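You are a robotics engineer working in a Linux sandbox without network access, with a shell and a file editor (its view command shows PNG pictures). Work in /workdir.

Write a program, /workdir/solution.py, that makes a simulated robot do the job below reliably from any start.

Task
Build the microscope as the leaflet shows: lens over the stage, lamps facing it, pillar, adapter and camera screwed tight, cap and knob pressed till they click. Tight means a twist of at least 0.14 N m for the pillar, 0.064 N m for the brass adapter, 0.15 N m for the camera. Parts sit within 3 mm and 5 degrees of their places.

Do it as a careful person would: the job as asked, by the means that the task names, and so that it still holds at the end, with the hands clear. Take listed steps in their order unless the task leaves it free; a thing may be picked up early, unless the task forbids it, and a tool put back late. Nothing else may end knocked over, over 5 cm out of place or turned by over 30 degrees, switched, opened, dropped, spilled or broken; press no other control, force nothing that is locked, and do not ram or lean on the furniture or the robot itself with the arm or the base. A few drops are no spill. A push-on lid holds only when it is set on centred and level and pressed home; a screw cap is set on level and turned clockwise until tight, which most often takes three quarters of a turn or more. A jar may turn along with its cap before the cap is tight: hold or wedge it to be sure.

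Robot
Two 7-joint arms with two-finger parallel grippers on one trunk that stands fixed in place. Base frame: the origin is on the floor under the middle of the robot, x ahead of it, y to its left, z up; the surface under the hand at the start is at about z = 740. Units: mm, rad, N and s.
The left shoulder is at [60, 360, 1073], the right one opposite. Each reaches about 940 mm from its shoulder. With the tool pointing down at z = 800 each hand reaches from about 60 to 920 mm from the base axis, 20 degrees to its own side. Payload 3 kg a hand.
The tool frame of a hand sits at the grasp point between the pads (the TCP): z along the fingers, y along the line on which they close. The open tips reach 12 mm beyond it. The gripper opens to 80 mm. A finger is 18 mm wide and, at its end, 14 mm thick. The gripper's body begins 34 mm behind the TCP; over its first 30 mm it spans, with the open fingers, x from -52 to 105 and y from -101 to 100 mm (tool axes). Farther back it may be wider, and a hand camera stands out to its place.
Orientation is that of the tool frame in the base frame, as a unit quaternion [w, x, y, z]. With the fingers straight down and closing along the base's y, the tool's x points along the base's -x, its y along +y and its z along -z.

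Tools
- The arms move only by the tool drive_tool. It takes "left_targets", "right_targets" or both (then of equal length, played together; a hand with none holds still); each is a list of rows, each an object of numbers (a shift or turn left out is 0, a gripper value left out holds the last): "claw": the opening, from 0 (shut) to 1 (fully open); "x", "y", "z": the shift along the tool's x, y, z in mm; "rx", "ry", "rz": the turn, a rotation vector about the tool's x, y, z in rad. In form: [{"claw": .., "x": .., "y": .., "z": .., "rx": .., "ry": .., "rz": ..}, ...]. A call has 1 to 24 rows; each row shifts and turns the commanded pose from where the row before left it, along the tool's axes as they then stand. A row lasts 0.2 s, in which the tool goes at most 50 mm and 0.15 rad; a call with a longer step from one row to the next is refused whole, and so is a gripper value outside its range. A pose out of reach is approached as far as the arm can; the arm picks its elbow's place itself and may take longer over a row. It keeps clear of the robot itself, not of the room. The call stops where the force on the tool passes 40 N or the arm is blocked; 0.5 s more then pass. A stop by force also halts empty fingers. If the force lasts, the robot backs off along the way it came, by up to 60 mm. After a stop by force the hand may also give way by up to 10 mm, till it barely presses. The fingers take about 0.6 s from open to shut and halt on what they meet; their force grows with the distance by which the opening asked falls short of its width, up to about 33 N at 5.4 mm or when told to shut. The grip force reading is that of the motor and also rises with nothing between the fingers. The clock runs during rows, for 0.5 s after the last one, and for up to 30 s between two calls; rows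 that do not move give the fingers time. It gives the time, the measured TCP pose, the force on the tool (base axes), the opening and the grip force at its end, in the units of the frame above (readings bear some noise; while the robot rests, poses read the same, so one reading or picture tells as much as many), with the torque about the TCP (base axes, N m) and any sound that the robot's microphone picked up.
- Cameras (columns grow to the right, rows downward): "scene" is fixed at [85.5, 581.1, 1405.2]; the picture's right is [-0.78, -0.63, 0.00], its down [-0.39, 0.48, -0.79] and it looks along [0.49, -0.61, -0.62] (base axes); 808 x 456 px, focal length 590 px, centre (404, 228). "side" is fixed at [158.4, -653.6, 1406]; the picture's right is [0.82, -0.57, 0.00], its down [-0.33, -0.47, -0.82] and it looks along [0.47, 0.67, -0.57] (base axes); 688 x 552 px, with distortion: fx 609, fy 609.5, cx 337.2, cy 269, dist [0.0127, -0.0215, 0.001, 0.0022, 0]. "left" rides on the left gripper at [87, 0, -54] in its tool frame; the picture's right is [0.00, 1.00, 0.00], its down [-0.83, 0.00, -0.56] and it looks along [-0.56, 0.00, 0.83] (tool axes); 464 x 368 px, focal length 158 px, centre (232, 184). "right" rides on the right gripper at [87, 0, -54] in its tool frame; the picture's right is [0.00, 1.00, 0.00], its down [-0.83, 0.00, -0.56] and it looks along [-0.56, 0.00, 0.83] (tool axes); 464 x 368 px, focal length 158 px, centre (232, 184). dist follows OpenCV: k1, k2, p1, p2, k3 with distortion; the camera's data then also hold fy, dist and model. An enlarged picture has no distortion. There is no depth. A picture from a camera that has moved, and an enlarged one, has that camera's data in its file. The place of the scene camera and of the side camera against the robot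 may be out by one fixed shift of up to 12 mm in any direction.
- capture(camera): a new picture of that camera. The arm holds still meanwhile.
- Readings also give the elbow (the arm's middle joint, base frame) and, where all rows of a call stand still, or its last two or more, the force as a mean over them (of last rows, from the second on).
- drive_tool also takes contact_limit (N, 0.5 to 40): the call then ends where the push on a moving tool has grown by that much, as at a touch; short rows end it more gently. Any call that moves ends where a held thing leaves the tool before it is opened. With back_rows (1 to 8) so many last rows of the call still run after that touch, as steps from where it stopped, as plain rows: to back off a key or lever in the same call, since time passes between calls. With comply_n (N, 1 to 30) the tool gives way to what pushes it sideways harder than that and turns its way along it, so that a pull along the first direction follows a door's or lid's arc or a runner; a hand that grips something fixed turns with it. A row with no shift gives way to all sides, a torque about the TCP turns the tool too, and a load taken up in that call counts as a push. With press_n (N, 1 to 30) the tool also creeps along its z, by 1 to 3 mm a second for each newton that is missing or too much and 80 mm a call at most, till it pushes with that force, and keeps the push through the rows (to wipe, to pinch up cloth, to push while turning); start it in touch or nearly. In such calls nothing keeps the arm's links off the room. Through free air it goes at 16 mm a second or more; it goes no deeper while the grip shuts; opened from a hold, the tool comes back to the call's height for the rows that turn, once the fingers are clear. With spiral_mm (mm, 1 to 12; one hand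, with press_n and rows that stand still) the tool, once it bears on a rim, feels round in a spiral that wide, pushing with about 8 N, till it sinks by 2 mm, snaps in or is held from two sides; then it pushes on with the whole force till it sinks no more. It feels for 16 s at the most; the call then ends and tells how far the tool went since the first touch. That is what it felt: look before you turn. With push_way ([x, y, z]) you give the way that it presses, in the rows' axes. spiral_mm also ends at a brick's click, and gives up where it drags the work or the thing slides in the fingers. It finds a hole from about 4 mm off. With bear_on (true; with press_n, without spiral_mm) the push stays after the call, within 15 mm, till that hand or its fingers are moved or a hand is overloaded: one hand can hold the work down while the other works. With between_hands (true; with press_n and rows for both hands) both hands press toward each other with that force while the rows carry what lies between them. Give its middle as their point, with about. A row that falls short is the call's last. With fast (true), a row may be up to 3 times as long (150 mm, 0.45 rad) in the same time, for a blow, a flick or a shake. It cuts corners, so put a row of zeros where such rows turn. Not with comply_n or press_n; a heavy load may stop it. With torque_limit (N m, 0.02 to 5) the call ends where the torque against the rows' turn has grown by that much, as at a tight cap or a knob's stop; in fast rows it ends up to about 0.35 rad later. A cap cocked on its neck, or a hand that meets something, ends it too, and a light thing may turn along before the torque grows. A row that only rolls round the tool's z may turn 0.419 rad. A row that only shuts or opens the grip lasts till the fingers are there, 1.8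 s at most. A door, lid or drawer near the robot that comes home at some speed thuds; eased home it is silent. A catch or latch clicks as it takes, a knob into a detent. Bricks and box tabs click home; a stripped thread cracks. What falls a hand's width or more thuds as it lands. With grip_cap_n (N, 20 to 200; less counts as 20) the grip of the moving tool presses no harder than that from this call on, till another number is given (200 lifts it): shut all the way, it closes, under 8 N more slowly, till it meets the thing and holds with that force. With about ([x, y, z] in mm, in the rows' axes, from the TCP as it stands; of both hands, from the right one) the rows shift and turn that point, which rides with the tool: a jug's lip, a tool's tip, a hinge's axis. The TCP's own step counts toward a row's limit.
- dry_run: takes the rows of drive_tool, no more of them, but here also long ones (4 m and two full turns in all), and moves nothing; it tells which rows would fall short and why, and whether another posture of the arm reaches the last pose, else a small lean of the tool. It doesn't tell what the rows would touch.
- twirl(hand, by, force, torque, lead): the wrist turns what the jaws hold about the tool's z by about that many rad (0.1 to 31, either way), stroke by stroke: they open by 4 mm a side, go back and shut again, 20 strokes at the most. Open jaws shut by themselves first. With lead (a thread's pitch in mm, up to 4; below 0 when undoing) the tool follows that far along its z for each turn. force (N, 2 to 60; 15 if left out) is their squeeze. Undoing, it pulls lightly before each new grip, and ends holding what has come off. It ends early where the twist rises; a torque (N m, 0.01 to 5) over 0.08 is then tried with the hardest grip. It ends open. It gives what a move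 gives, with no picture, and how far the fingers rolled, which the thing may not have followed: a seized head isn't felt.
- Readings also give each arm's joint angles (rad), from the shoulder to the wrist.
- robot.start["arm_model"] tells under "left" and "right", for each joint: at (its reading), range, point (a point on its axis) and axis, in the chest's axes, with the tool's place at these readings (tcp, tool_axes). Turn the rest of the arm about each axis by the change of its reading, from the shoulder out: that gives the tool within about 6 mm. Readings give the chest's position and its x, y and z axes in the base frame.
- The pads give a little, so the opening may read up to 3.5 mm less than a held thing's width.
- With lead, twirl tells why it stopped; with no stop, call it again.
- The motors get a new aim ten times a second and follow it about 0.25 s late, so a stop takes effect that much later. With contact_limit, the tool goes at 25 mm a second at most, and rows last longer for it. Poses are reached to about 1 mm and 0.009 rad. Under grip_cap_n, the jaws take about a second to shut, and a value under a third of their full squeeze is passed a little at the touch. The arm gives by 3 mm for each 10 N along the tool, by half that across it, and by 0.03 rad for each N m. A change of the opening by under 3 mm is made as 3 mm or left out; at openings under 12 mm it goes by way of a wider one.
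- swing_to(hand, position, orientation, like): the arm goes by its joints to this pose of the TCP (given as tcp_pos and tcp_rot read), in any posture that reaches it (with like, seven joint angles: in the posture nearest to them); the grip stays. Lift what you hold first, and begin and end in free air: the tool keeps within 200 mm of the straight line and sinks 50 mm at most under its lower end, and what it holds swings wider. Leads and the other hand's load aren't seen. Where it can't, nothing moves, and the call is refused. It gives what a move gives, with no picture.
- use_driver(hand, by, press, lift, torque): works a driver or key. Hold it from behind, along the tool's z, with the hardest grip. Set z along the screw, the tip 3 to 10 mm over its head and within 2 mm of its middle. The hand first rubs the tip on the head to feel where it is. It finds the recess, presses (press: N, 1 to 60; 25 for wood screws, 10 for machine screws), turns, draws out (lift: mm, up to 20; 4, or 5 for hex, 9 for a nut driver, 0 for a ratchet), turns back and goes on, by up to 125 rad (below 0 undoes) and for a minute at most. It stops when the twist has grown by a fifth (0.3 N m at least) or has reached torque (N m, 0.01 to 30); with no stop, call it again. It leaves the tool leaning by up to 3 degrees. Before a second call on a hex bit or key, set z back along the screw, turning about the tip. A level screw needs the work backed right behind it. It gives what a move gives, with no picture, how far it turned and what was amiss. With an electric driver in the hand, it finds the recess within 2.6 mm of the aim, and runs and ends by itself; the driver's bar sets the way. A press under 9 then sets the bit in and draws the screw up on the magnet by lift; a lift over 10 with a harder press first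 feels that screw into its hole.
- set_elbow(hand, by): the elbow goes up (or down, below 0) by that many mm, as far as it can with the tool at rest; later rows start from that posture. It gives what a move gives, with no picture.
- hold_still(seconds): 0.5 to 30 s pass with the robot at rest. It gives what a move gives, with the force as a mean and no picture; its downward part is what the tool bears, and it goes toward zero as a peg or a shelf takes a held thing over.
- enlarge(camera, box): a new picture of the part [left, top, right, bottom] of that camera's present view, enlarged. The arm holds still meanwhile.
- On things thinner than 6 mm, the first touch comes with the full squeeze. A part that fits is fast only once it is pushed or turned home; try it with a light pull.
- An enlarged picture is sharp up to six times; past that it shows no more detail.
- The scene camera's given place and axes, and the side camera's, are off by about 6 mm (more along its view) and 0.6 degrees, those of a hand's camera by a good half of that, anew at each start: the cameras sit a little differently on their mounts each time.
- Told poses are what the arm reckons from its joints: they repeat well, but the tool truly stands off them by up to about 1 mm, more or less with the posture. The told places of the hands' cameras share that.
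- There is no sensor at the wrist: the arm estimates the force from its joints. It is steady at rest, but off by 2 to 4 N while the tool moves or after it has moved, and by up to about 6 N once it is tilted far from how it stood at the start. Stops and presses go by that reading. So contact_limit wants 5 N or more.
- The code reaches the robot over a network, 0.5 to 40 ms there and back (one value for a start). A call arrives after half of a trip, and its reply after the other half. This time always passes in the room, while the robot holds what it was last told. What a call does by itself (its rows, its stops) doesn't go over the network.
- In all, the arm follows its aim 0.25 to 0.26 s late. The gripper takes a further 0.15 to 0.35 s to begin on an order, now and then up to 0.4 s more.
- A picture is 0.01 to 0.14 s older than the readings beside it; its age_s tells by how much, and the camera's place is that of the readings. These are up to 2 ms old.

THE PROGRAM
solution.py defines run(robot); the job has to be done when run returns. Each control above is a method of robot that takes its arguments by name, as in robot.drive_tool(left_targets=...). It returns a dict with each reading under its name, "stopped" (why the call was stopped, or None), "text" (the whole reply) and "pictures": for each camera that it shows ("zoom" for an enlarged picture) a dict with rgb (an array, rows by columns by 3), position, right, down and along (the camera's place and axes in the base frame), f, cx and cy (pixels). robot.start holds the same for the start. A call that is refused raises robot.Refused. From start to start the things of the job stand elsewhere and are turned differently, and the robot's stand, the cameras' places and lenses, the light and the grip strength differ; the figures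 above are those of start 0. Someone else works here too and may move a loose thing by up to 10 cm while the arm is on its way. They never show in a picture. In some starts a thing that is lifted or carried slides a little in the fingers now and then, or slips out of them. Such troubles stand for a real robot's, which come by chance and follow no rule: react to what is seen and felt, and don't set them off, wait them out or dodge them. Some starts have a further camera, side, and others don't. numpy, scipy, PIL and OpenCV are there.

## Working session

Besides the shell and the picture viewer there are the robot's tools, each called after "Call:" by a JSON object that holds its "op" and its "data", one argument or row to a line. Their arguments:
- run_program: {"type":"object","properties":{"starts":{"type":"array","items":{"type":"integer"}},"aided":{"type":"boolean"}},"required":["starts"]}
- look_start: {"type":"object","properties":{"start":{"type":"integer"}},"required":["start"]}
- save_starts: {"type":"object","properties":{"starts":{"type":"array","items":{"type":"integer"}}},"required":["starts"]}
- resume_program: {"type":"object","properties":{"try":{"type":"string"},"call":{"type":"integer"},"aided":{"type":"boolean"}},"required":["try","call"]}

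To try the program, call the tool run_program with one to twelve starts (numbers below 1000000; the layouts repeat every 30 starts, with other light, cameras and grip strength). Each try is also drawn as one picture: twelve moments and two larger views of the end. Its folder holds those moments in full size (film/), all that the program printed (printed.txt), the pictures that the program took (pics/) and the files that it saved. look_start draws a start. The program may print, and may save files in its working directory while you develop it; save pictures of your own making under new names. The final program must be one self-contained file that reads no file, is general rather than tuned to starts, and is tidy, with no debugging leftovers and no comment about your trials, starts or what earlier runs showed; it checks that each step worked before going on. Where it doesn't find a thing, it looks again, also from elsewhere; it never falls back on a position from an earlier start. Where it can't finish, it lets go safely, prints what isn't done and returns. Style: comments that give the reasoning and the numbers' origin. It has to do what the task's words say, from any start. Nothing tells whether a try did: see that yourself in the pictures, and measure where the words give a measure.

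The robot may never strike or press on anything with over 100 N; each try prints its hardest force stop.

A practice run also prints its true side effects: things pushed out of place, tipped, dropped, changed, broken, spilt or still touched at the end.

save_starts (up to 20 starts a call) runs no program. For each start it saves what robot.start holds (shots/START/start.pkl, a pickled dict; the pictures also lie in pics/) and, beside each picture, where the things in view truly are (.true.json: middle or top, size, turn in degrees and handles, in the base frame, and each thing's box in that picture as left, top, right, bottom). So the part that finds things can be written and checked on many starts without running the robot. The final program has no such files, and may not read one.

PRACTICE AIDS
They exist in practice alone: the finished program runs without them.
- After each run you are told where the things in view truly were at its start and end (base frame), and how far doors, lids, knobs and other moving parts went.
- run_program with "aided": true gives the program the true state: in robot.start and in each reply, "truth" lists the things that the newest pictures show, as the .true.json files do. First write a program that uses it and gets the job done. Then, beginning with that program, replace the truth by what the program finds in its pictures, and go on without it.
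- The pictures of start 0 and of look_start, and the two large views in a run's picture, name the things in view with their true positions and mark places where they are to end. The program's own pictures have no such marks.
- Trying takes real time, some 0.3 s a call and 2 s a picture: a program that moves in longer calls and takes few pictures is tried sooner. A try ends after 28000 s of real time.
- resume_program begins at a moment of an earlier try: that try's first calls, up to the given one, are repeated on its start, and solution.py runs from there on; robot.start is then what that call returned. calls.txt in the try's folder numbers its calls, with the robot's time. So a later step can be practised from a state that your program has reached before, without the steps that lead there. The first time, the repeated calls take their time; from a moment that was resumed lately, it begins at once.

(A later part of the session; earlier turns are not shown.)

Call:
{"op": "run_program", "data": {
  "starts": [330,333,319,321,323,324,325,326,327,328,329,337]
}}

```text
start 330: the program ran to its end; ended at 2119 s after 1514 calls; force stops 4, the hardest at 40 N; side effects: none; picture: runs/058_start330/film.png
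truly, at the start (base frame, mm): stage disc middle [493.0, 125.0, 761.0], turned -90.0 degrees; lamp middle [750.0, -30.0, 756.0], turned 151.0 degrees; lamp middle [717.0, -376.0, 770.0], turned -69.0 degrees; height sleeve middle [651.0, 178.0, 783.0], turned 28.0 degrees; focus arm middle [569.0, 309.0, 763.0], turned -122.0 degrees; zoom lens middle [727.0, -149.0, 784.0], turned -32.0 degrees; dimmer knob middle [580.0, 208.0, 756.0], turned 83.0 degrees; pillar middle [693.0, 115.0, 837.0], turned -90.0 degrees; pillar cap middle [749.0, -231.0, 753.0], turned -122.0 degrees; brass adapter middle [689.0, -262.0, 766.0], turned 28.0 degrees; camera middle [469.0, -83.0, 771.0], turned 75.0 degrees; white charging lead middle [717.0, -410.0, 742.0]; microscope foot middle [608.0, -15.0, 764.0], turned -90.0 degrees; small flat plug middle [816.0, -384.0, 744.0], turned -90.0 degrees; microscope work board middle [593.0, -15.0, 751.0], turned -90.0 degrees; microscope leaflet middle [918.0, -105.0, 873.0], turned -88.0 degrees
truly, at the end (base frame, mm): stage disc middle [585.0, -14.0, 765.0], turned -141.0 degrees; lamp middle [585.0, 38.0, 796.0], turned -91.0 degrees; lamp middle [585.0, -66.0, 796.0], turned 90.0 degrees; height sleeve middle [675.0, -14.0, 803.0], turned 28.0 degrees; focus arm middle [627.0, -14.0, 854.0], turned -90.0 degrees; zoom lens middle [586.0, -14.0, 833.0], turned -104.0 degrees; dimmer knob middle [537.0, 40.0, 775.0], turned -132.0 degrees; pillar middle [675.0, -14.0, 857.0], turned -21.0 degrees; pillar cap middle [675.0, -14.0, 945.0], turned -126.0 degrees; brass adapter middle [584.0, -15.0, 882.0], turned 33.0 degrees; camera middle [583.0, -15.0, 917.0], turned -9.0 degrees
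The disc is 0.5 mm aside, 0.7 mm above and 0.6 degrees off its seat.
Trouble: the lamp is not where it was.
The lamp is 0.3 mm aside, 0.2 mm above and 0.5 degrees off its seat.
The lamp is 0.2 mm aside, 0.3 mm above and 2.9 degrees off its seat.
The knob is 0.7 mm aside, 0.4 mm above and 0.7 degrees off its seat.
The pillar is 0.3 mm aside, -0.4 mm above and 0.1 degrees off its seat.
The sleeve is 0.0 mm aside, -0.2 mm above and 0.1 degrees off its seat.
The focus arm is 0.1 mm aside, 1.0 mm above and 1.8 degrees off its seat.
The cap is 0.2 mm aside, -0.1 mm above and 0.4 degrees off its seat.
The lens is 0.7 mm aside, -0.1 mm above and 0.2 degrees off its seat.
The adapter is 0.5 mm aside, 0.6 mm above and 0.8 degrees off its seat.
The camera is 0.3 mm aside, -0.9 mm above and 0.4 degrees off its seat.
The camera is 0.2 mm aside, -1.0 mm above and 0.4 degrees off its seat.
Trouble: the lens is not over the stage.
The camera is 0.2 mm aside, -1.2 mm above and 0.6 degrees off its seat.
The lamp is 0.2 mm aside, 0.2 mm above and 0.4 degrees off its seat.
The lamp is 0.2 mm aside, 0.3 mm above and 1.2 degrees off its seat.
The camera is 0.2 mm aside, -1.0 mm above and 0.6 degrees off its seat.
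The microscope is built.

start 333: the program ran to its end; ended at 2409 s after 1652 calls; force stops 1, the hardest at 40 N; side effects: none; picture: runs/058_start333/film.png
truly, at the start (base frame, mm): stage disc middle [593.0, 275.0, 761.0], turned -90.0 degrees; lamp middle [540.0, 218.0, 757.0], turned -95.0 degrees; lamp middle [565.0, -66.0, 757.0], turned 160.0 degrees; height sleeve middle [842.0, 363.0, 783.0], turned 70.0 degrees; focus arm middle [758.0, 445.0, 765.0], turned -101.0 degrees; zoom lens middle [840.0, 0.0, 784.0], turned -11.0 degrees; dimmer knob middle [650.0, 415.0, 756.0], turned 40.0 degrees; pillar middle [793.0, 265.0, 837.0], turned -90.0 degrees; pillar cap middle [790.0, -185.0, 752.0], turned -170.0 degrees; brass adapter middle [528.0, -137.0, 762.0], turned 70.0 degrees; camera middle [709.0, -14.0, 771.0], turned 135.0 degrees; microscope foot middle [708.0, 135.0, 764.0], turned -90.0 degrees; microscope work board middle [693.0, 135.0, 751.0], turned -90.0 degrees
truly, at the end (base frame, mm): stage disc middle [683.0, 136.0, 765.0], turned -141.0 degrees; lamp middle [683.0, 188.0, 796.0], turned -90.0 degrees; lamp middle [683.0, 83.0, 796.0], turned 90.0 degrees; height sleeve middle [773.0, 135.0, 803.0], turned -51.0 degrees; focus arm middle [725.0, 135.0, 854.0], turned -90.0 degrees; zoom lens middle [684.0, 135.0, 833.0], turned -37.0 degrees; dimmer knob middle [635.0, 189.0, 775.0], turned -151.0 degrees; pillar middle [773.0, 135.0, 857.0], turned -4.0 degrees; pillar cap middle [773.0, 135.0, 945.0], turned -106.0 degrees; brass adapter middle [682.0, 135.0, 882.0], turned 144.0 degrees; camera middle [681.0, 135.0, 917.0], turned 53.0 degrees
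The disc is 0.5 mm aside, 1.1 mm above and 1.6 degrees off its seat.
The lamp is 0.5 mm aside, 1.0 mm above and 1.0 degrees off its seat.
The lamp is 1.6 mm aside, 0.4 mm above and 2.3 degrees off its seat.
The knob is 0.6 mm aside, 0.4 mm above and 0.6 degrees off its seat.
The pillar is 0.5 mm aside, -0.2 mm above and 0.1 degrees off its seat.
The sleeve is 0.5 mm aside, -0.3 mm above and 0.1 degrees off its seat.
The focus arm is 0.2 mm aside, 0.9 mm above and 1.5 degrees off its seat.
The cap is 0.1 mm aside, -0.4 mm above and 1.2 degrees off its seat.
The lens is 0.2 mm aside, 0.3 mm above and 0.3 degrees off its seat.
The adapter is 0.1 mm aside, 0.3 mm above and 0.2 degrees off its seat.
The camera is 0.2 mm aside, -1.0 mm above and 1.1 degrees off its seat.
Trouble: the lens is not over the stage.
The camera is 0.2 mm aside, -0.7 mm above and 0.9 degrees off its seat.
The camera is 0.2 mm aside, -0.7 mm above and 0.8 degrees off its seat.
Trouble: the lens is not over the stage.
The camera is 0.1 mm aside, -0.8 mm above and 0.8 degrees off its seat.
Trouble: the lens is not over the stage.
The camera is 0.3 mm aside, -0.7 mm above and 0.7 degrees off its seat.
The lamp is 0.5 mm aside, 0.5 mm above and 1.0 degrees off its seat.
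The lamp is 0.1 mm aside, 0.7 mm above and 1.0 degrees off its seat.
The camera is 0.2 mm aside, -0.7 mm above and 0.7 degrees off its seat.
The microscope is built.

start 319: the program ran to its end; ended at 1927 s after 1423 calls; force stops 3, the hardest at 40 N; side effects: none; picture: runs/058_start319/film.png
truly, at the start (base frame, mm): stage disc middle [493.0, 75.0, 761.0], turned -90.0 degrees; lamp middle [442.0, -175.0, 757.0], turned 125.0 degrees; lamp middle [476.0, -315.0, 757.0], turned -99.0 degrees; height sleeve middle [704.0, 167.0, 783.0], turned 171.0 degrees; focus arm middle [575.0, 185.0, 765.0], turned -4.0 degrees; zoom lens middle [457.0, -20.0, 784.0], turned -115.0 degrees; dimmer knob middle [467.0, 258.0, 752.0], turned -5.0 degrees; pillar middle [693.0, 65.0, 837.0], turned -90.0 degrees; pillar cap middle [783.0, -320.0, 747.0], turned 79.0 degrees; brass adapter middle [765.0, -266.0, 758.0], turned -96.0 degrees; camera middle [634.0, -195.0, 771.0], turned -89.0 degrees; white charging lead middle [717.0, -460.0, 742.0]; microscope foot middle [608.0, -65.0, 764.0], turned -90.0 degrees; microscope work board middle [593.0, -65.0, 751.0], turned -90.0 degrees; small flat plug middle [816.0, -434.0, 744.0], turned -90.0 degrees; wide plug middle [817.0, -486.0, 744.0], turned -90.0 degrees
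truly, at the end (base frame, mm): stage disc middle [582.0, -63.0, 765.0], turned -149.0 degrees; lamp middle [583.0, -11.0, 796.0], turned -90.0 degrees; lamp middle [583.0, -115.0, 796.0], turned 90.0 degrees; height sleeve middle [673.0, -63.0, 803.0], turned 163.0 degrees; focus arm middle [624.0, -64.0, 854.0], turned -89.0 degrees; zoom lens middle [584.0, -64.0, 833.0], turned -104.0 degrees; dimmer knob middle [535.0, -9.0, 775.0], turned 91.0 degrees; pillar middle [673.0, -63.0, 857.0], turned -21.0 degrees; pillar cap middle [673.0, -63.0, 945.0], turned 14.0 degrees; brass adapter middle [582.0, -64.0, 881.0], turned -40.0 degrees; camera middle [581.0, -64.0, 917.0], turned 80.0 degrees
The disc is 0.6 mm aside, 1.1 mm above and 0.4 degrees off its seat.
The lamp is 0.1 mm aside, 0.5 mm above and 1.0 degrees off its seat.
The lamp is 0.7 mm aside, 1.1 mm above and 1.2 degrees off its seat.
The knob is 0.4 mm aside, 1.1 mm above and 0.6 degrees off its seat.
The pillar is 0.7 mm aside, 0.1 mm above and 0.1 degrees off its seat.
The sleeve is 0.2 mm aside, 0.0 mm above and 0.2 degrees off its seat.
The focus arm is 0.4 mm aside, 0.7 mm above and 1.4 degrees off its seat.
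The cap is 0.2 mm aside, -1.1 mm above and 0.6 degrees off its seat.
The lens is 0.5 mm aside, -0.1 mm above and 0.3 degrees off its seat.
The adapter is 0.2 mm aside, 0.1 mm above and 0.4 degrees off its seat.
Trouble: the camera is not where it was.
The camera is 0.3 mm aside, -1.1 mm above and 0.9 degrees off its seat.
The camera is 0.3 mm aside, -1.0 mm above and 1.0 degrees off its seat.
The lamp is 0.3 mm aside, -0.2 mm above and 0.8 degrees off its seat.
The lamp is 0.4 mm aside, 0.6 mm above and 0.1 degrees off its seat.
The camera is 0.1 mm aside, -0.8 mm above and 0.4 degrees off its seat.
The microscope is built.

start 321: the program ran to its end; ended at 2139 s after 1546 calls; force stops 1, the hardest at 40 N; side effects: none; picture: runs/058_start321/film.png
truly, at the start (base frame, mm): stage disc middle [493.0, 225.0, 761.0], turned -90.0 degrees; lamp middle [434.0, 261.0, 754.0], turned -174.0 degrees; lamp middle [429.0, -112.0, 770.0], turned 127.0 degrees; height sleeve middle [771.0, 334.0, 775.0], turned 69.0 degrees; focus arm middle [631.0, 362.0, 765.0], turned 139.0 degrees; zoom lens middle [802.0, 26.0, 771.0], turned -92.0 degrees; dimmer knob middle [472.0, 367.0, 756.0], turned 48.0 degrees; pillar middle [693.0, 215.0, 837.0], turned -90.0 degrees; pillar cap middle [766.0, -150.0, 747.0], turned -117.0 degrees; brass adapter middle [781.0, -220.0, 758.0], turned -56.0 degrees; camera middle [721.0, -56.0, 771.0], turned -134.0 degrees; microscope foot middle [608.0, 85.0, 764.0], turned -90.0 degrees; microscope work board middle [593.0, 85.0, 751.0], turned -90.0 degrees; white charging lead middle [717.0, -310.0, 742.0]
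truly, at the end (base frame, mm): stage disc middle [585.0, 86.0, 765.0], turned -42.0 degrees; lamp middle [585.0, 138.0, 796.0], turned -90.0 degrees; lamp middle [585.0, 34.0, 796.0], turned 90.0 degrees; height sleeve middle [675.0, 85.0, 803.0], turned 29.0 degrees; focus arm middle [626.0, 86.0, 854.0], turned -91.0 degrees; zoom lens middle [586.0, 86.0, 833.0], turned 106.0 degrees; dimmer knob middle [537.0, 140.0, 775.0], turned -124.0 degrees; pillar middle [675.0, 85.0, 857.0], turned -10.0 degrees; pillar cap middle [675.0, 85.0, 945.0], turned -106.0 degrees; brass adapter middle [584.0, 86.0, 882.0], turned 46.0 degrees; camera middle [583.0, 86.0, 917.0], turned 167.0 degrees
The disc is 0.3 mm aside, 0.9 mm above and 0.2 degrees off its seat.
The lamp is 0.4 mm aside, 0.8 mm above and 1.1 degrees off its seat.
The lamp is 0.5 mm aside, 0.5 mm above and 0.4 degrees off its seat.
The knob is 0.8 mm aside, 1.2 mm above and 1.1 degrees off its seat.
The pillar is 0.1 mm aside, 0.0 mm above and 0.1 degrees off its seat.
The sleeve is 0.3 mm aside, -0.7 mm above and 0.1 degrees off its seat.
Trouble: it doesn't show how the focus arm lies in the fingers.
The focus arm is 0.2 mm aside, 0.7 mm above and 1.5 degrees off its seat.
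The cap is 0.5 mm aside, -0.2 mm above and 0.7 degrees off its seat.
The lens is 0.4 mm aside, 0.4 mm above and 0.4 degrees off its seat.
The adapter is 0.2 mm aside, 0.2 mm above and 0.8 degrees off its seat.
The camera is 0.3 mm aside, -0.9 mm above and 1.4 degrees off its seat.
Trouble: the lens is not over the stage.
The camera is 0.3 mm aside, -1.4 mm above and 1.0 degrees off its seat.
The camera is 0.2 mm aside, -1.3 mm above and 0.8 degrees off its seat.
Trouble: the lens is not over the stage.
The camera is 0.1 mm aside, -1.0 mm above and 1.0 degrees off its seat.
The lamp is 0.4 mm aside, 0.6 mm above and 0.2 degrees off its seat.
The lamp is 0.2 mm aside, 0.1 mm above and 1.0 degrees off its seat.
The camera is 0.1 mm aside, -1.0 mm above and 1.1 degrees off its seat.
The microscope is built.

start 323: the program ran to its end; ended at 2020 s after 1485 calls; force stops 3, the hardest at 40 N; side effects: none; picture: runs/058_start323/film.png
truly, at the start (base frame, mm): stage disc middle [493.0, 125.0, 761.0], turned -90.0 degrees; lamp middle [530.0, -136.0, 757.0], turned 23.0 degrees; lamp middle [660.0, -329.0, 756.0], turned -30.0 degrees; height sleeve middle [664.0, 272.0, 783.0], turned 139.0 degrees; focus arm middle [580.0, 200.0, 765.0], turned -90.0 degrees; zoom lens middle [446.0, -192.0, 784.0], turned 172.0 degrees; dimmer knob middle [431.0, 221.0, 752.0], turned 110.0 degrees; pillar middle [693.0, 115.0, 837.0], turned -90.0 degrees; pillar cap middle [738.0, -305.0, 755.0], turned -64.0 degrees; brass adapter middle [769.0, -236.0, 758.0], turned 174.0 degrees; camera middle [606.0, -134.0, 771.0], turned -27.0 degrees; microscope foot middle [608.0, -15.0, 764.0], turned -90.0 degrees; microscope work board middle [593.0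, -15.0, 751.0], turned -90.0 degrees; white charging lead middle [717.0, -410.0, 742.0]; small flat plug middle [816.0, -384.0, 744.0], turned -90.0 degrees
truly, at the end (base frame, mm): stage disc middle [583.0, -13.0, 765.0], turned -41.0 degrees; lamp middle [583.0, 39.0, 796.0], turned -90.0 degrees; lamp middle [583.0, -65.0, 796.0], turned 90.0 degrees; height sleeve middle [673.0, -14.0, 803.0], turned 136.0 degrees; focus arm middle [624.0, -13.0, 854.0], turned -91.0 degrees; zoom lens middle [584.0, -13.0, 833.0], turned 144.0 degrees; dimmer knob middle [535.0, 41.0, 775.0], turned -121.0 degrees; pillar middle [673.0, -13.0, 857.0], turned -20.0 degrees; pillar cap middle [673.0, -13.0, 945.0], turned -66.0 degrees; brass adapter middle [582.0, -13.0, 882.0], turned -164.0 degrees; camera middle [581.0, -13.0, 917.0], turned 148.0 degrees
The disc is 0.8 mm aside, 1.6 mm above and 0.8 degrees off its seat.
The lamp is 0.6 mm aside, 1.1 mm above and 1.1 degrees off its seat.
The lamp is 0.9 mm aside, 1.1 mm above and 0.8 degrees off its seat.
The knob is 0.8 mm aside, 0.9 mm above and 1.0 degrees off its seat.
The pillar is 0.4 mm aside, 0.2 mm above and 0.1 degrees off its seat.
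The sleeve is 0.4 mm aside, -0.1 mm above and 0.0 degrees off its seat.
The focus arm is 0.4 mm aside, 1.6 mm above and 2.1 degrees off its seat.
The cap is 0.4 mm aside, -1.2 mm above and 0.6 degrees off its seat.
The lens is 0.3 mm aside, -0.2 mm above and 0.2 degrees off its seat.
The adapter is 0.2 mm aside, 0.3 mm above and 0.0 degrees off its seat.
The camera is 0.4 mm aside, -0.5 mm above and 1.3 degrees off its seat.
Trouble: the lens is not over the stage.
The camera is 0.3 mm aside, -0.4 mm above and 1.6 degrees off its seat.
The camera is 0.2 mm aside, -0.3 mm above and 0.6 degrees off its seat.
The lamp is 0.6 mm aside, 1.1 mm above and 0.8 degrees off its seat.
The lamp is 0.6 mm aside, 0.3 mm above and 2.0 degrees off its seat.
The camera is 0.5 mm aside, -0.1 mm above and 0.5 degrees off its seat.
The microscope is built.

start 324: the program ran to its end; ended at 2216 s after 1637 calls; force stops 3, the hardest at 40 N; side effects: none; picture: runs/058_start324/film.png
truly, at the start (base frame, mm): stage disc middle [543.0, 75.0, 761.0], turned -90.0 degrees; lamp middle [534.0, -76.0, 757.0], turned -75.0 degrees; lamp middle [752.0, -279.0, 757.0], turned -91.0 degrees; height sleeve middle [755.0, 167.0, 783.0], turned 178.0 degrees; focus arm middle [638.0, 213.0, 765.0], turned -47.0 degrees; zoom lens middle [517.0, -172.0, 784.0], turned -112.0 degrees; dimmer knob middle [473.0, 145.0, 751.0], turned -89.0 degrees; pillar middle [743.0, 65.0, 837.0], turned -90.0 degrees; pillar cap middle [827.0, -394.0, 747.0], turned 167.0 degrees; brass adapter middle [825.0, -316.0, 758.0], turned 16.0 degrees; camera middle [842.0, -220.0, 762.0], turned 18.0 degrees; white charging lead middle [767.0, -460.0, 742.0]; microscope foot middle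 [658.0, -65.0, 764.0], turned -90.0 degrees; microscope work board middle [643.0, -65.0, 751.0], turned -90.0 degrees; black charging lead middle [768.0, -584.0, 742.0]; small flat plug middle [866.0, -434.0, 744.0], turned -90.0 degrees
truly, at the end (base frame, mm): stage disc middle [636.0, -65.0, 765.0], turned -140.0 degrees; lamp middle [637.0, -13.0, 796.0], turned -90.0 degrees; lamp middle [636.0, -117.0, 796.0], turned 90.0 degrees; height sleeve middle [727.0, -66.0, 803.0], turned -180.0 degrees; focus arm middle [678.0, -64.0, 854.0], turned -91.0 degrees; zoom lens middle [638.0, -63.0, 833.0], turned -47.0 degrees; dimmer knob middle [589.0, -11.0, 775.0], turned -177.0 degrees; pillar middle [727.0, -65.0, 857.0], turned -21.0 degrees; pillar cap middle [727.0, -65.0, 945.0], turned 165.0 degrees; brass adapter middle [636.0, -64.0, 882.0], turned 121.0 degrees; camera middle [635.0, -64.0, 917.0], turned -42.0 degrees
The disc is 0.4 mm aside, 0.5 mm above and 1.0 degrees off its seat.
The lamp is 0.4 mm aside, 0.8 mm above and 3.4 degrees off its seat.
The lamp is 0.6 mm aside, 0.3 mm above and 0.9 degrees off its seat.
The knob is 0.5 mm aside, 0.2 mm above and 0.7 degrees off its seat.
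The pillar is 0.4 mm aside, -0.3 mm above and 0.0 degrees off its seat.
The sleeve is 0.2 mm aside, -0.3 mm above and 0.3 degrees off its seat.
The focus arm is 0.6 mm aside, 1.0 mm above and 1.8 degrees off its seat.
The cap is 0.2 mm aside, -1.0 mm above and 0.4 degrees off its seat.
The lens is 0.5 mm aside, 0.0 mm above and 0.3 degrees off its seat.
The adapter is 0.3 mm aside, 0.2 mm above and 0.5 degrees off its seat.
The camera is 0.0 mm aside, -1.2 mm above and 1.3 degrees off its seat.
The camera is 0.6 mm aside, -0.9 mm above and 0.1 degrees off its seat.
Trouble: the lens is not over the stage.
The camera is 0.5 mm aside, -0.9 mm above and 0.2 degrees off its seat.
Trouble: the lens is not over the stage.
The camera is 0.6 mm aside, -0.8 mm above and 0.3 degrees off its seat.
Trouble: the lens is not over the stage.
The camera is 0.3 mm aside, -0.8 mm above and 0.4 degrees off its seat.
The lamp is 0.3 mm aside, 0.1 mm above and 0.8 degrees off its seat.
The lamp is 0.4 mm aside, 0.2 mm above and 0.3 degrees off its seat.
The camera is 0.6 mm aside, -1.1 mm above and 0.2 degrees off its seat.
Trouble: the lens is not over the stage.
The camera is 0.2 mm aside, -0.9 mm above and 1.6 degrees off its seat.
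The microscope is built.

start 325: the program ran to its end; ended at 2062 s after 1517 calls; force stops 1, the hardest at 40 N; side effects: none; picture: runs/058_start325/film.png
truly, at the start (base frame, mm): stage disc middle [543.0, 125.0, 761.0], turned -90.0 degrees; lamp middle [635.0, 133.0, 757.0], turned -57.0 degrees; lamp middle [814.0, -282.0, 757.0], turned 6.0 degrees; height sleeve middle [755.0, 271.0, 783.0], turned -67.0 degrees; focus arm middle [583.0, 291.0, 765.0], turned 176.0 degrees; zoom lens middle [694.0, -158.0, 784.0], turned 47.0 degrees; dimmer knob middle [687.0, 304.0, 753.0], turned -156.0 degrees; pillar middle [743.0, 115.0, 837.0], turned -90.0 degrees; pillar cap middle [714.0, -332.0, 752.0], turned 164.0 degrees; brass adapter middle [772.0, -215.0, 766.0], turned 83.0 degrees; camera middle [472.0, -202.0, 767.0], turned 56.0 degrees; white charging lead middle [767.0, -410.0, 742.0]; black charging lead middle [767.0, -534.0, 742.0]; small flat plug middle [866.0, -384.0, 744.0], turned -90.0 degrees; wide plug middle [867.0, -436.0, 744.0], turned -90.0 degrees; microscope foot middle [658.0, -15.0, 764.0], turned -90.0 degrees
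truly, at the end (base frame, mm): stage disc middle [630.0, -15.0, 765.0], turned -136.0 degrees; lamp middle [631.0, 37.0, 796.0], turned -88.0 degrees; lamp middle [631.0, -68.0, 796.0], turned 90.0 degrees; height sleeve middle [721.0, -15.0, 803.0], turned -56.0 degrees; focus arm middle [672.0, -14.0, 854.0], turned -91.0 degrees; zoom lens middle [631.0, -15.0, 833.0], turned 19.0 degrees; dimmer knob middle [583.0, 39.0, 775.0], turned -86.0 degrees; pillar middle [721.0, -15.0, 857.0], turned -27.0 degrees; pillar cap middle [721.0, -15.0, 945.0], turned 96.0 degrees; brass adapter middle [630.0, -14.0, 882.0], turned 100.0 degrees; camera middle [629.0, -14.0, 917.0], turned -68.0 degrees
The disc is 0.3 mm aside, 0.6 mm above and 0.8 degrees off its seat.
The lamp is 0.5 mm aside, -0.2 mm above and 1.9 degrees off its seat.
The lamp is 0.7 mm aside, 0.6 mm above and 0.7 degrees off its seat.
The knob is 0.7 mm aside, 0.0 mm above and 1.2 degrees off its seat.
The pillar is 0.3 mm aside, -0.2 mm above and 0.1 degrees off its seat.
The sleeve is 0.2 mm aside, -0.5 mm above and 0.1 degrees off its seat.
The focus arm is 0.2 mm aside, 0.8 mm above and 1.8 degrees off its seat.
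The cap is 0.2 mm aside, -1.2 mm above and 0.3 degrees off its seat.
The lens is 0.2 mm aside, -0.3 mm above and 0.4 degrees off its seat.
The adapter is 0.2 mm aside, 0.2 mm above and 0.4 degrees off its seat.
The camera is 0.3 mm aside, -1.2 mm above and 0.4 degrees off its seat.
Trouble: the lens is not over the stage.
The camera is 0.2 mm aside, -1.0 mm above and 0.5 degrees off its seat.
The camera is 0.2 mm aside, -0.9 mm above and 0.6 degrees off its seat.
Trouble: the lens is not over the stage.
The camera is 0.2 mm aside, -0.7 mm above and 0.6 degrees off its seat.
The lamp is 0.1 mm aside, 0.2 mm above and 2.8 degrees off its seat.
The lamp is 0.3 mm aside, -0.2 mm above and 1.1 degrees off its seat.
The camera is 0.4 mm aside, -0.9 mm above and 0.5 degrees off its seat.
The microscope is built.

start 326: the program ran to its end; ended at 2692 s after 2020 calls; force stops 6, the hardest at 40 N; side effects: none; picture: runs/058_start326/film.png
truly, at the start (base frame, mm): stage disc middle [493.0, 175.0, 761.0], turned -90.0 degrees; lamp middle [526.0, -75.0, 757.0], turned 38.0 degrees; lamp middle [442.0, -242.0, 757.0], turned -85.0 degrees; height sleeve middle [799.0, 276.0, 758.0], turned -84.0 degrees; focus arm middle [641.0, 338.0, 765.0], turned -149.0 degrees; zoom lens middle [707.0, -83.0, 784.0], turned -81.0 degrees; dimmer knob middle [475.0, 365.0, 751.0], turned -170.0 degrees; pillar middle [693.0, 165.0, 837.0], turned -90.0 degrees; pillar cap middle [668.0, -182.0, 755.0], turned -113.0 degrees; brass adapter middle [761.0, -224.0, 762.0], turned 79.0 degrees; camera middle [432.0, 43.0, 768.0], turned 57.0 degrees; microscope foot middle [608.0, 35.0, 764.0], turned -90.0 degrees; white charging lead middle [717.0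, -360.0, 742.0]; microscope work board middle [593.0, 35.0, 751.0], turned -90.0 degrees; small flat plug middle [816.0, -334.0, 744.0], turned -90.0 degrees; wide plug middle [817.0, -386.0, 744.0], turned -90.0 degrees
truly, at the end (base frame, mm): stage disc middle [585.0, 34.0, 765.0], turned -135.0 degrees; lamp middle [585.0, 86.0, 796.0], turned -90.0 degrees; lamp middle [585.0, -18.0, 796.0], turned 90.0 degrees; height sleeve middle [675.0, 34.0, 803.0], turned -19.0 degrees; focus arm middle [627.0, 34.0, 854.0], turned -91.0 degrees; zoom lens middle [586.0, 35.0, 833.0], turned -41.0 degrees; dimmer knob middle [537.0, 88.0, 775.0], turned 77.0 degrees; pillar middle [675.0, 34.0, 857.0], turned -9.0 degrees; pillar cap middle [675.0, 34.0, 945.0], turned -113.0 degrees; brass adapter middle [584.0, 35.0, 882.0], turned -155.0 degrees; camera middle [583.0, 36.0, 917.0], turned -18.0 degrees
The disc is 0.5 mm aside, 0.6 mm above and 0.1 degrees off its seat.
The lamp is 0.3 mm aside, 0.3 mm above and 0.5 degrees off its seat.
The lamp is 0.2 mm aside, 0.0 mm above and 1.4 degrees off its seat.
Trouble: the knob has slid in the fingers.
Trouble: the knob is not where it was.
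Trouble: the knob is not where it was.
Trouble: the knob has slid in the fingers.
Trouble: the fingers closed on something other than the knob.
The knob is 1.3 mm aside, -0.3 mm above and 1.0 degrees off its seat.
The pillar is 0.3 mm aside, -0.2 mm above and 0.0 degrees off its seat.
The sleeve is 0.3 mm aside, -0.2 mm above and 0.1 degrees off its seat.
The focus arm is 0.3 mm aside, 0.4 mm above and 1.9 degrees off its seat.
The cap is 0.2 mm aside, -0.6 mm above and 0.5 degrees off its seat.
The lens is 0.5 mm aside, 0.5 mm above and 0.6 degrees off its seat.
Trouble: the right hand ran into something.
The adapter is 0.1 mm aside, 0.1 mm above and 0.3 degrees off its seat.
The camera is 0.6 mm aside, -0.3 mm above and 0.4 degrees off its seat.
Trouble: the lens is not over the stage.
The camera is 0.4 mm aside, -0.4 mm above and 2.1 degrees off its seat.
The camera is 0.6 mm aside, -0.4 mm above and 1.1 degrees off its seat.
Trouble: the lens is not over the stage.
The camera is 0.6 mm aside, -0.4 mm above and 1.0 degrees off its seat.
The lamp is 0.4 mm aside, 0.0 mm above and 0.4 degrees off its seat.
The lamp is 0.6 mm aside, 0.3 mm above and 0.8 degrees off its seat.
The camera is 0.5 mm aside, -0.3 mm above and 1.7 degrees off its seat.
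The microscope is built.

start 327: the program ran to its end; ended at 2338 s after 1638 calls; force stops 0; side effects: none; picture: runs/058_start327/film.png
truly, at the start (base frame, mm): stage disc middle [543.0, 125.0, 761.0], turned -90.0 degrees; lamp middle [482.0, -160.0, 754.0], turned 92.0 degrees; lamp middle [478.0, -213.0, 770.0], turned 103.0 degrees; height sleeve middle [740.0, 269.0, 783.0], turned -7.0 degrees; focus arm middle [636.0, 245.0, 765.0], turned 31.0 degrees; zoom lens middle [758.0, -162.0, 784.0], turned -87.0 degrees; dimmer knob middle [545.0, 280.0, 756.0], turned -113.0 degrees; pillar middle [743.0, 115.0, 837.0], turned -90.0 degrees; pillar cap middle [779.0, -316.0, 755.0], turned 142.0 degrees; brass adapter middle [460.0, -268.0, 757.0], turned -87.0 degrees; camera middle [626.0, -168.0, 771.0], turned -125.0 degrees; microscope foot middle [658.0, -15.0, 764.0], turned -90.0 degrees; microscope work board middle [643.0, -15.0, 751.0], turned -90.0 degrees; white charging lead middle [767.0, -410.0, 742.0]
truly, at the end (base frame, mm): stage disc middle [632.0, -14.0, 765.0], turned -42.0 degrees; lamp middle [632.0, 38.0, 796.0], turned -90.0 degrees; lamp middle [632.0, -66.0, 796.0], turned 90.0 degrees; height sleeve middle [723.0, -15.0, 803.0], turned 10.0 degrees; focus arm middle [674.0, -14.0, 854.0], turned -91.0 degrees; zoom lens middle [633.0, -14.0, 833.0], turned -80.0 degrees; dimmer knob middle [585.0, 40.0, 775.0], turned 78.0 degrees; pillar middle [722.0, -15.0, 857.0], turned -20.0 degrees; pillar cap middle [722.0, -15.0, 945.0], turned 143.0 degrees; brass adapter middle [632.0, -14.0, 882.0], turned 46.0 degrees; camera middle [630.0, -14.0, 917.0], turned 165.0 degrees
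The disc is 0.7 mm aside, 1.1 mm above and 0.5 degrees off its seat.
The lamp is 0.8 mm aside, 0.8 mm above and 1.7 degrees off its seat.
The lamp is 0.4 mm aside, 0.1 mm above and 3.0 degrees off its seat.
Trouble: the knob is not where it was.
The knob is 0.7 mm aside, 0.9 mm above and 0.6 degrees off its seat.
The pillar is 0.1 mm aside, -0.4 mm above and 0.2 degrees off its seat.
The sleeve is 0.1 mm aside, -0.1 mm above and 0.2 degrees off its seat.
The focus arm is 0.1 mm aside, 0.8 mm above and 1.4 degrees off its seat.
The cap is 0.3 mm aside, -1.7 mm above and 0.7 degrees off its seat.
The lens is 0.3 mm aside, -0.2 mm above and 0.4 degrees off its seat.
The adapter is 0.2 mm aside, 1.0 mm above and 0.3 degrees off its seat.
The camera is 0.6 mm aside, -2.1 mm above and 0.2 degrees off its seat.
Trouble: the lens is not over the stage.
The camera is 0.1 mm aside, -1.1 mm above and 0.4 degrees off its seat.
Trouble: the lens is not over the stage.
The camera is 0.1 mm aside, -0.9 mm above and 0.4 degrees off its seat.
Trouble: the lens is not over the stage.
The camera is 0.1 mm aside, -1.1 mm above and 0.4 degrees off its seat.
The camera is 0.2 mm aside, -0.9 mm above and 0.4 degrees off its seat.
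Trouble: the lens is not over the stage.
The camera is 0.1 mm aside, -0.7 mm above and 0.3 degrees off its seat.
The lamp is 0.5 mm aside, 1.1 mm above and 0.4 degrees off its seat.
The lamp is 0.8 mm aside, 0.1 mm above and 1.0 degrees off its seat.
The camera is 0.3 mm aside, -0.7 mm above and 0.2 degrees off its seat.
The microscope is built.

start 328: the program ran to its end; ended at 2533 s after 1810 calls; force stops 2, the hardest at 40 N; side effects: none; picture: runs/058_start328/film.png
truly, at the start (base frame, mm): stage disc middle [443.0, 225.0, 761.0], turned -90.0 degrees; lamp middle [715.0, -24.0, 749.0], turned 131.0 degrees; lamp middle [396.0, -172.0, 757.0], turned 134.0 degrees; height sleeve middle [742.0, 372.0, 758.0], turned 94.0 degrees; focus arm middle [515.0, 396.0, 765.0], turned -143.0 degrees; zoom lens middle [689.0, -85.0, 784.0], turned -110.0 degrees; dimmer knob middle [424.0, 345.0, 756.0], turned 160.0 degrees; pillar middle [643.0, 215.0, 837.0], turned -90.0 degrees; pillar cap middle [655.0, -229.0, 754.0], turned -175.0 degrees; brass adapter middle [647.0, -162.0, 766.0], turned 164.0 degrees; camera middle [396.0, 11.0, 771.0], turned 39.0 degrees; white charging lead middle [667.0, -310.0, 742.0]; small flat plug middle [766.0, -284.0, 744.0], turned -90.0 degrees; wide plug middle [767.0, -336.0, 744.0], turned -90.0 degrees; microscope foot middle [558.0, 85.0, 764.0], turned -90.0 degrees; microscope work board middle [543.0, 85.0, 751.0], turned -90.0 degrees
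truly, at the end (base frame, mm): stage disc middle [532.0, 86.0, 765.0], turned -45.0 degrees; lamp middle [532.0, 137.0, 796.0], turned -90.0 degrees; lamp middle [532.0, 33.0, 796.0], turned 90.0 degrees; height sleeve middle [622.0, 85.0, 803.0], turned 134.0 degrees; focus arm middle [574.0, 86.0, 854.0], turned -91.0 degrees; zoom lens middle [533.0, 87.0, 833.0], turned -100.0 degrees; dimmer knob middle [484.0, 139.0, 775.0], turned 21.0 degrees; pillar middle [622.0, 85.0, 857.0], turned -10.0 degrees; pillar cap middle [622.0, 85.0, 945.0], turned 112.0 degrees; brass adapter middle [532.0, 87.0, 882.0], turned -45.0 degrees; camera middle [531.0, 87.0, 917.0], turned 23.0 degrees
The disc is 0.6 mm aside, 1.2 mm above and 1.4 degrees off its seat.
Trouble: there is no way to take the lamp.
The lamp is 0.6 mm aside, 1.1 mm above and 1.2 degrees off its seat.
The lamp is 0.6 mm aside, 0.8 mm above and 1.1 degrees off its seat.
The knob is 0.3 mm aside, 1.6 mm above and 0.7 degrees off its seat.
The pillar is 0.3 mm aside, 0.2 mm above and 0.1 degrees off its seat.
The sleeve is 0.3 mm aside, 0.4 mm above and 0.1 degrees off its seat.
The focus arm is 0.4 mm aside, 0.9 mm above and 1.8 degrees off its seat.
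The cap is 0.2 mm aside, -1.2 mm above and 0.4 degrees off its seat.
Trouble: the lens slipped out of the right hand.
The lens is 0.5 mm aside, 0.2 mm above and 0.2 degrees off its seat.
Trouble: the adapter is not where it was.
The adapter is 0.0 mm aside, 0.2 mm above and 0.3 degrees off its seat.
The camera is 0.3 mm aside, 0.1 mm above and 1.1 degrees off its seat.
The camera is 0.2 mm aside, -0.5 mm above and 0.5 degrees off its seat.
The lamp is 0.3 mm aside, 0.9 mm above and 1.5 degrees off its seat.
The lamp is 0.3 mm aside, 0.3 mm above and 0.9 degrees off its seat.
The camera is 0.2 mm aside, -0.5 mm above and 0.2 degrees off its seat.
The microscope is built.

start 329: the program ran to its end; ended at 3383 s after 1373 calls; force stops 0; side effects: none; picture: runs/058_start329/film.png
truly, at the start (base frame, mm): stage disc middle [493.0, 175.0, 761.0], turned -90.0 degrees; lamp middle [441.0, -112.0, 757.0], turned 95.0 degrees; lamp middle [724.0, -291.0, 770.0], turned -177.0 degrees; height sleeve middle [707.0, 289.0, 783.0], turned 103.0 degrees; focus arm middle [579.0, 250.0, 765.0], turned -90.0 degrees; zoom lens middle [790.0, 88.0, 773.0], turned 128.0 degrees; dimmer knob middle [547.0, 338.0, 756.0], turned -142.0 degrees; pillar middle [693.0, 165.0, 837.0], turned -90.0 degrees; pillar cap middle [438.0, -244.0, 753.0], turned -138.0 degrees; brass adapter middle [787.0, -227.0, 758.0], turned -8.0 degrees; camera middle [562.0, -95.0, 771.0], turned 167.0 degrees; white charging lead middle [717.0, -360.0, 742.0]; microscope foot middle [608.0, 35.0, 764.0], turned -90.0 degrees; small flat plug middle [816.0, -334.0, 744.0], turned -90.0 degrees; microscope work board middle [593.0, 35.0, 751.0], turned -90.0 degrees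; wide plug middle [817.0, -386.0, 744.0], turned -90.0 degrees
truly, at the end (base frame, mm): stage disc middle [582.0, 37.0, 765.0], turned -47.0 degrees; lamp middle [582.0, 90.0, 796.0], turned -90.0 degrees; lamp middle [583.0, -15.0, 796.0], turned 90.0 degrees; height sleeve middle [708.0, 290.0, 783.0], turned 103.0 degrees; focus arm middle [580.0, 251.0, 765.0], turned -90.0 degrees; zoom lens middle [737.0, -223.0, 768.0], turned 124.0 degrees; dimmer knob middle [534.0, 91.0, 775.0], turned 23.0 degrees; pillar middle [676.0, -185.0, 837.0], turned 107.0 degrees; pillar cap middle [433.0, -243.0, 751.0], turned -133.0 degrees; brass adapter middle [794.0, -231.0, 758.0], turned -3.0 degrees; camera middle [563.0, -94.0, 771.0], turned 167.0 degrees
The disc is 0.6 mm aside, 1.1 mm above and 0.3 degrees off its seat.
The lamp is 0.6 mm aside, 0.7 mm above and 0.6 degrees off its seat.
The lamp is 0.5 mm aside, -0.1 mm above and 0.6 degrees off its seat.
The knob is 0.7 mm aside, 0.5 mm above and 1.0 degrees off its seat.
Trouble: the pillar slipped out of the left hand.
Trouble: the pillar does not go in.
Trouble: the pillar does not go in.
Trouble: the pillar does not go in.
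Trouble: the pillar does not go in.
Trouble: the pillar does not go in.
Trouble: the pillar does not go in.
Trouble: the pillar does not go in.
Trouble: the pillar does not go in.
Not done: pillar, sleeve, focus arm, cap, lens, adapter, camera.

start 337: the program ran to its end; ended at 2212 s after 1631 calls; force stops 7, the hardest at 43 N; side effects: none; picture: runs/058_start337/film.png
truly, at the start (base frame, mm): stage disc middle [543.0, 125.0, 761.0], turned -90.0 degrees; lamp middle [585.0, -164.0, 757.0], turned 21.0 degrees; lamp middle [476.0, -274.0, 749.0], turned -12.0 degrees; height sleeve middle [855.0, 200.0, 757.0], turned -87.0 degrees; focus arm middle [629.0, 200.0, 765.0], turned -90.0 degrees; zoom lens middle [805.0, -66.0, 767.0], turned 142.0 degrees; dimmer knob middle [587.0, 304.0, 753.0], turned 175.0 degrees; pillar middle [743.0, 115.0, 837.0], turned -90.0 degrees; pillar cap middle [729.0, -224.0, 755.0], turned -10.0 degrees; brass adapter middle [808.0, -260.0, 762.0], turned -142.0 degrees; camera middle [505.0, -97.0, 771.0], turned -80.0 degrees; white charging lead middle [767.0, -410.0, 742.0]; microscope foot middle [658.0, -15.0, 764.0], turned -90.0 degrees; microscope work board middle [643.0, -15.0, 751.0], turned -90.0 degrees; small flat plug middle [866.0, -384.0, 744.0], turned -90.0 degrees; black charging lead middle [768.0, -534.0, 742.0]
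truly, at the end (base frame, mm): stage disc middle [634.0, -14.0, 765.0], turned -132.0 degrees; lamp middle [635.0, 39.0, 796.0], turned -90.0 degrees; lamp middle [634.0, -66.0, 796.0], turned 90.0 degrees; height sleeve middle [725.0, -14.0, 803.0], turned -30.0 degrees; focus arm middle [676.0, -14.0, 854.0], turned -90.0 degrees; zoom lens middle [635.0, -14.0, 833.0], turned 82.0 degrees; dimmer knob middle [587.0, 41.0, 775.0], turned 56.0 degrees; pillar middle [725.0, -14.0, 857.0], turned -21.0 degrees; pillar cap middle [725.0, -14.0, 945.0], turned -14.0 degrees; brass adapter middle [634.0, -14.0, 881.0], turned -67.0 degrees; camera middle [632.0, -14.0, 917.0], turned 150.0 degrees
The disc is 0.5 mm aside, 0.9 mm above and 0.1 degrees off its seat.
The lamp is 0.1 mm aside, 0.8 mm above and 0.7 degrees off its seat.
The lamp is 1.5 mm aside, 1.1 mm above and 3.4 degrees off its seat.
The knob is 0.9 mm aside, 0.6 mm above and 0.8 degrees off its seat.
The pillar is 0.3 mm aside, -0.1 mm above and 0.0 degrees off its seat.
The sleeve is 0.1 mm aside, -0.3 mm above and 0.1 degrees off its seat.
The focus arm is 0.1 mm aside, 0.9 mm above and 1.8 degrees off its seat.
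The cap is 0.3 mm aside, -0.8 mm above and 0.5 degrees off its seat.
The lens is 0.7 mm aside, 0.1 mm above and 0.1 degrees off its seat.
The adapter is 0.3 mm aside, 0.1 mm above and 0.3 degrees off its seat.
The camera is 0.3 mm aside, -0.4 mm above and 0.5 degrees off its seat.
Trouble: the lens is not over the stage.
The camera is 0.3 mm aside, -0.4 mm above and 0.6 degrees off its seat.
The camera is 0.4 mm aside, -0.3 mm above and 0.7 degrees off its seat.
The lamp is 0.2 mm aside, 0.3 mm above and 0.9 degrees off its seat.
The lamp is 0.1 mm aside, 0.2 mm above and 1.2 degrees off its seat.
The camera is 0.3 mm aside, -0.5 mm above and 0.7 degrees off its seat.
The microscope is built.
```

```bash
cd /workdir; ls runs/058_start329 | head; ls runs/058_start329/pics | wc -l; sed -n '1,3p' runs/058_start329/calls.txt | cut -c1-300; grep -n -i 'left the tool\|spiral' runs/058_start329/calls.txt | cut -c1-220 | head -12
```

```text
calls.txt
film
film.png
pics
printed.txt
solution.py
520
1 1.9 s swing_to
2 2.8 s swing_to
3 4.2 s swing_to
```

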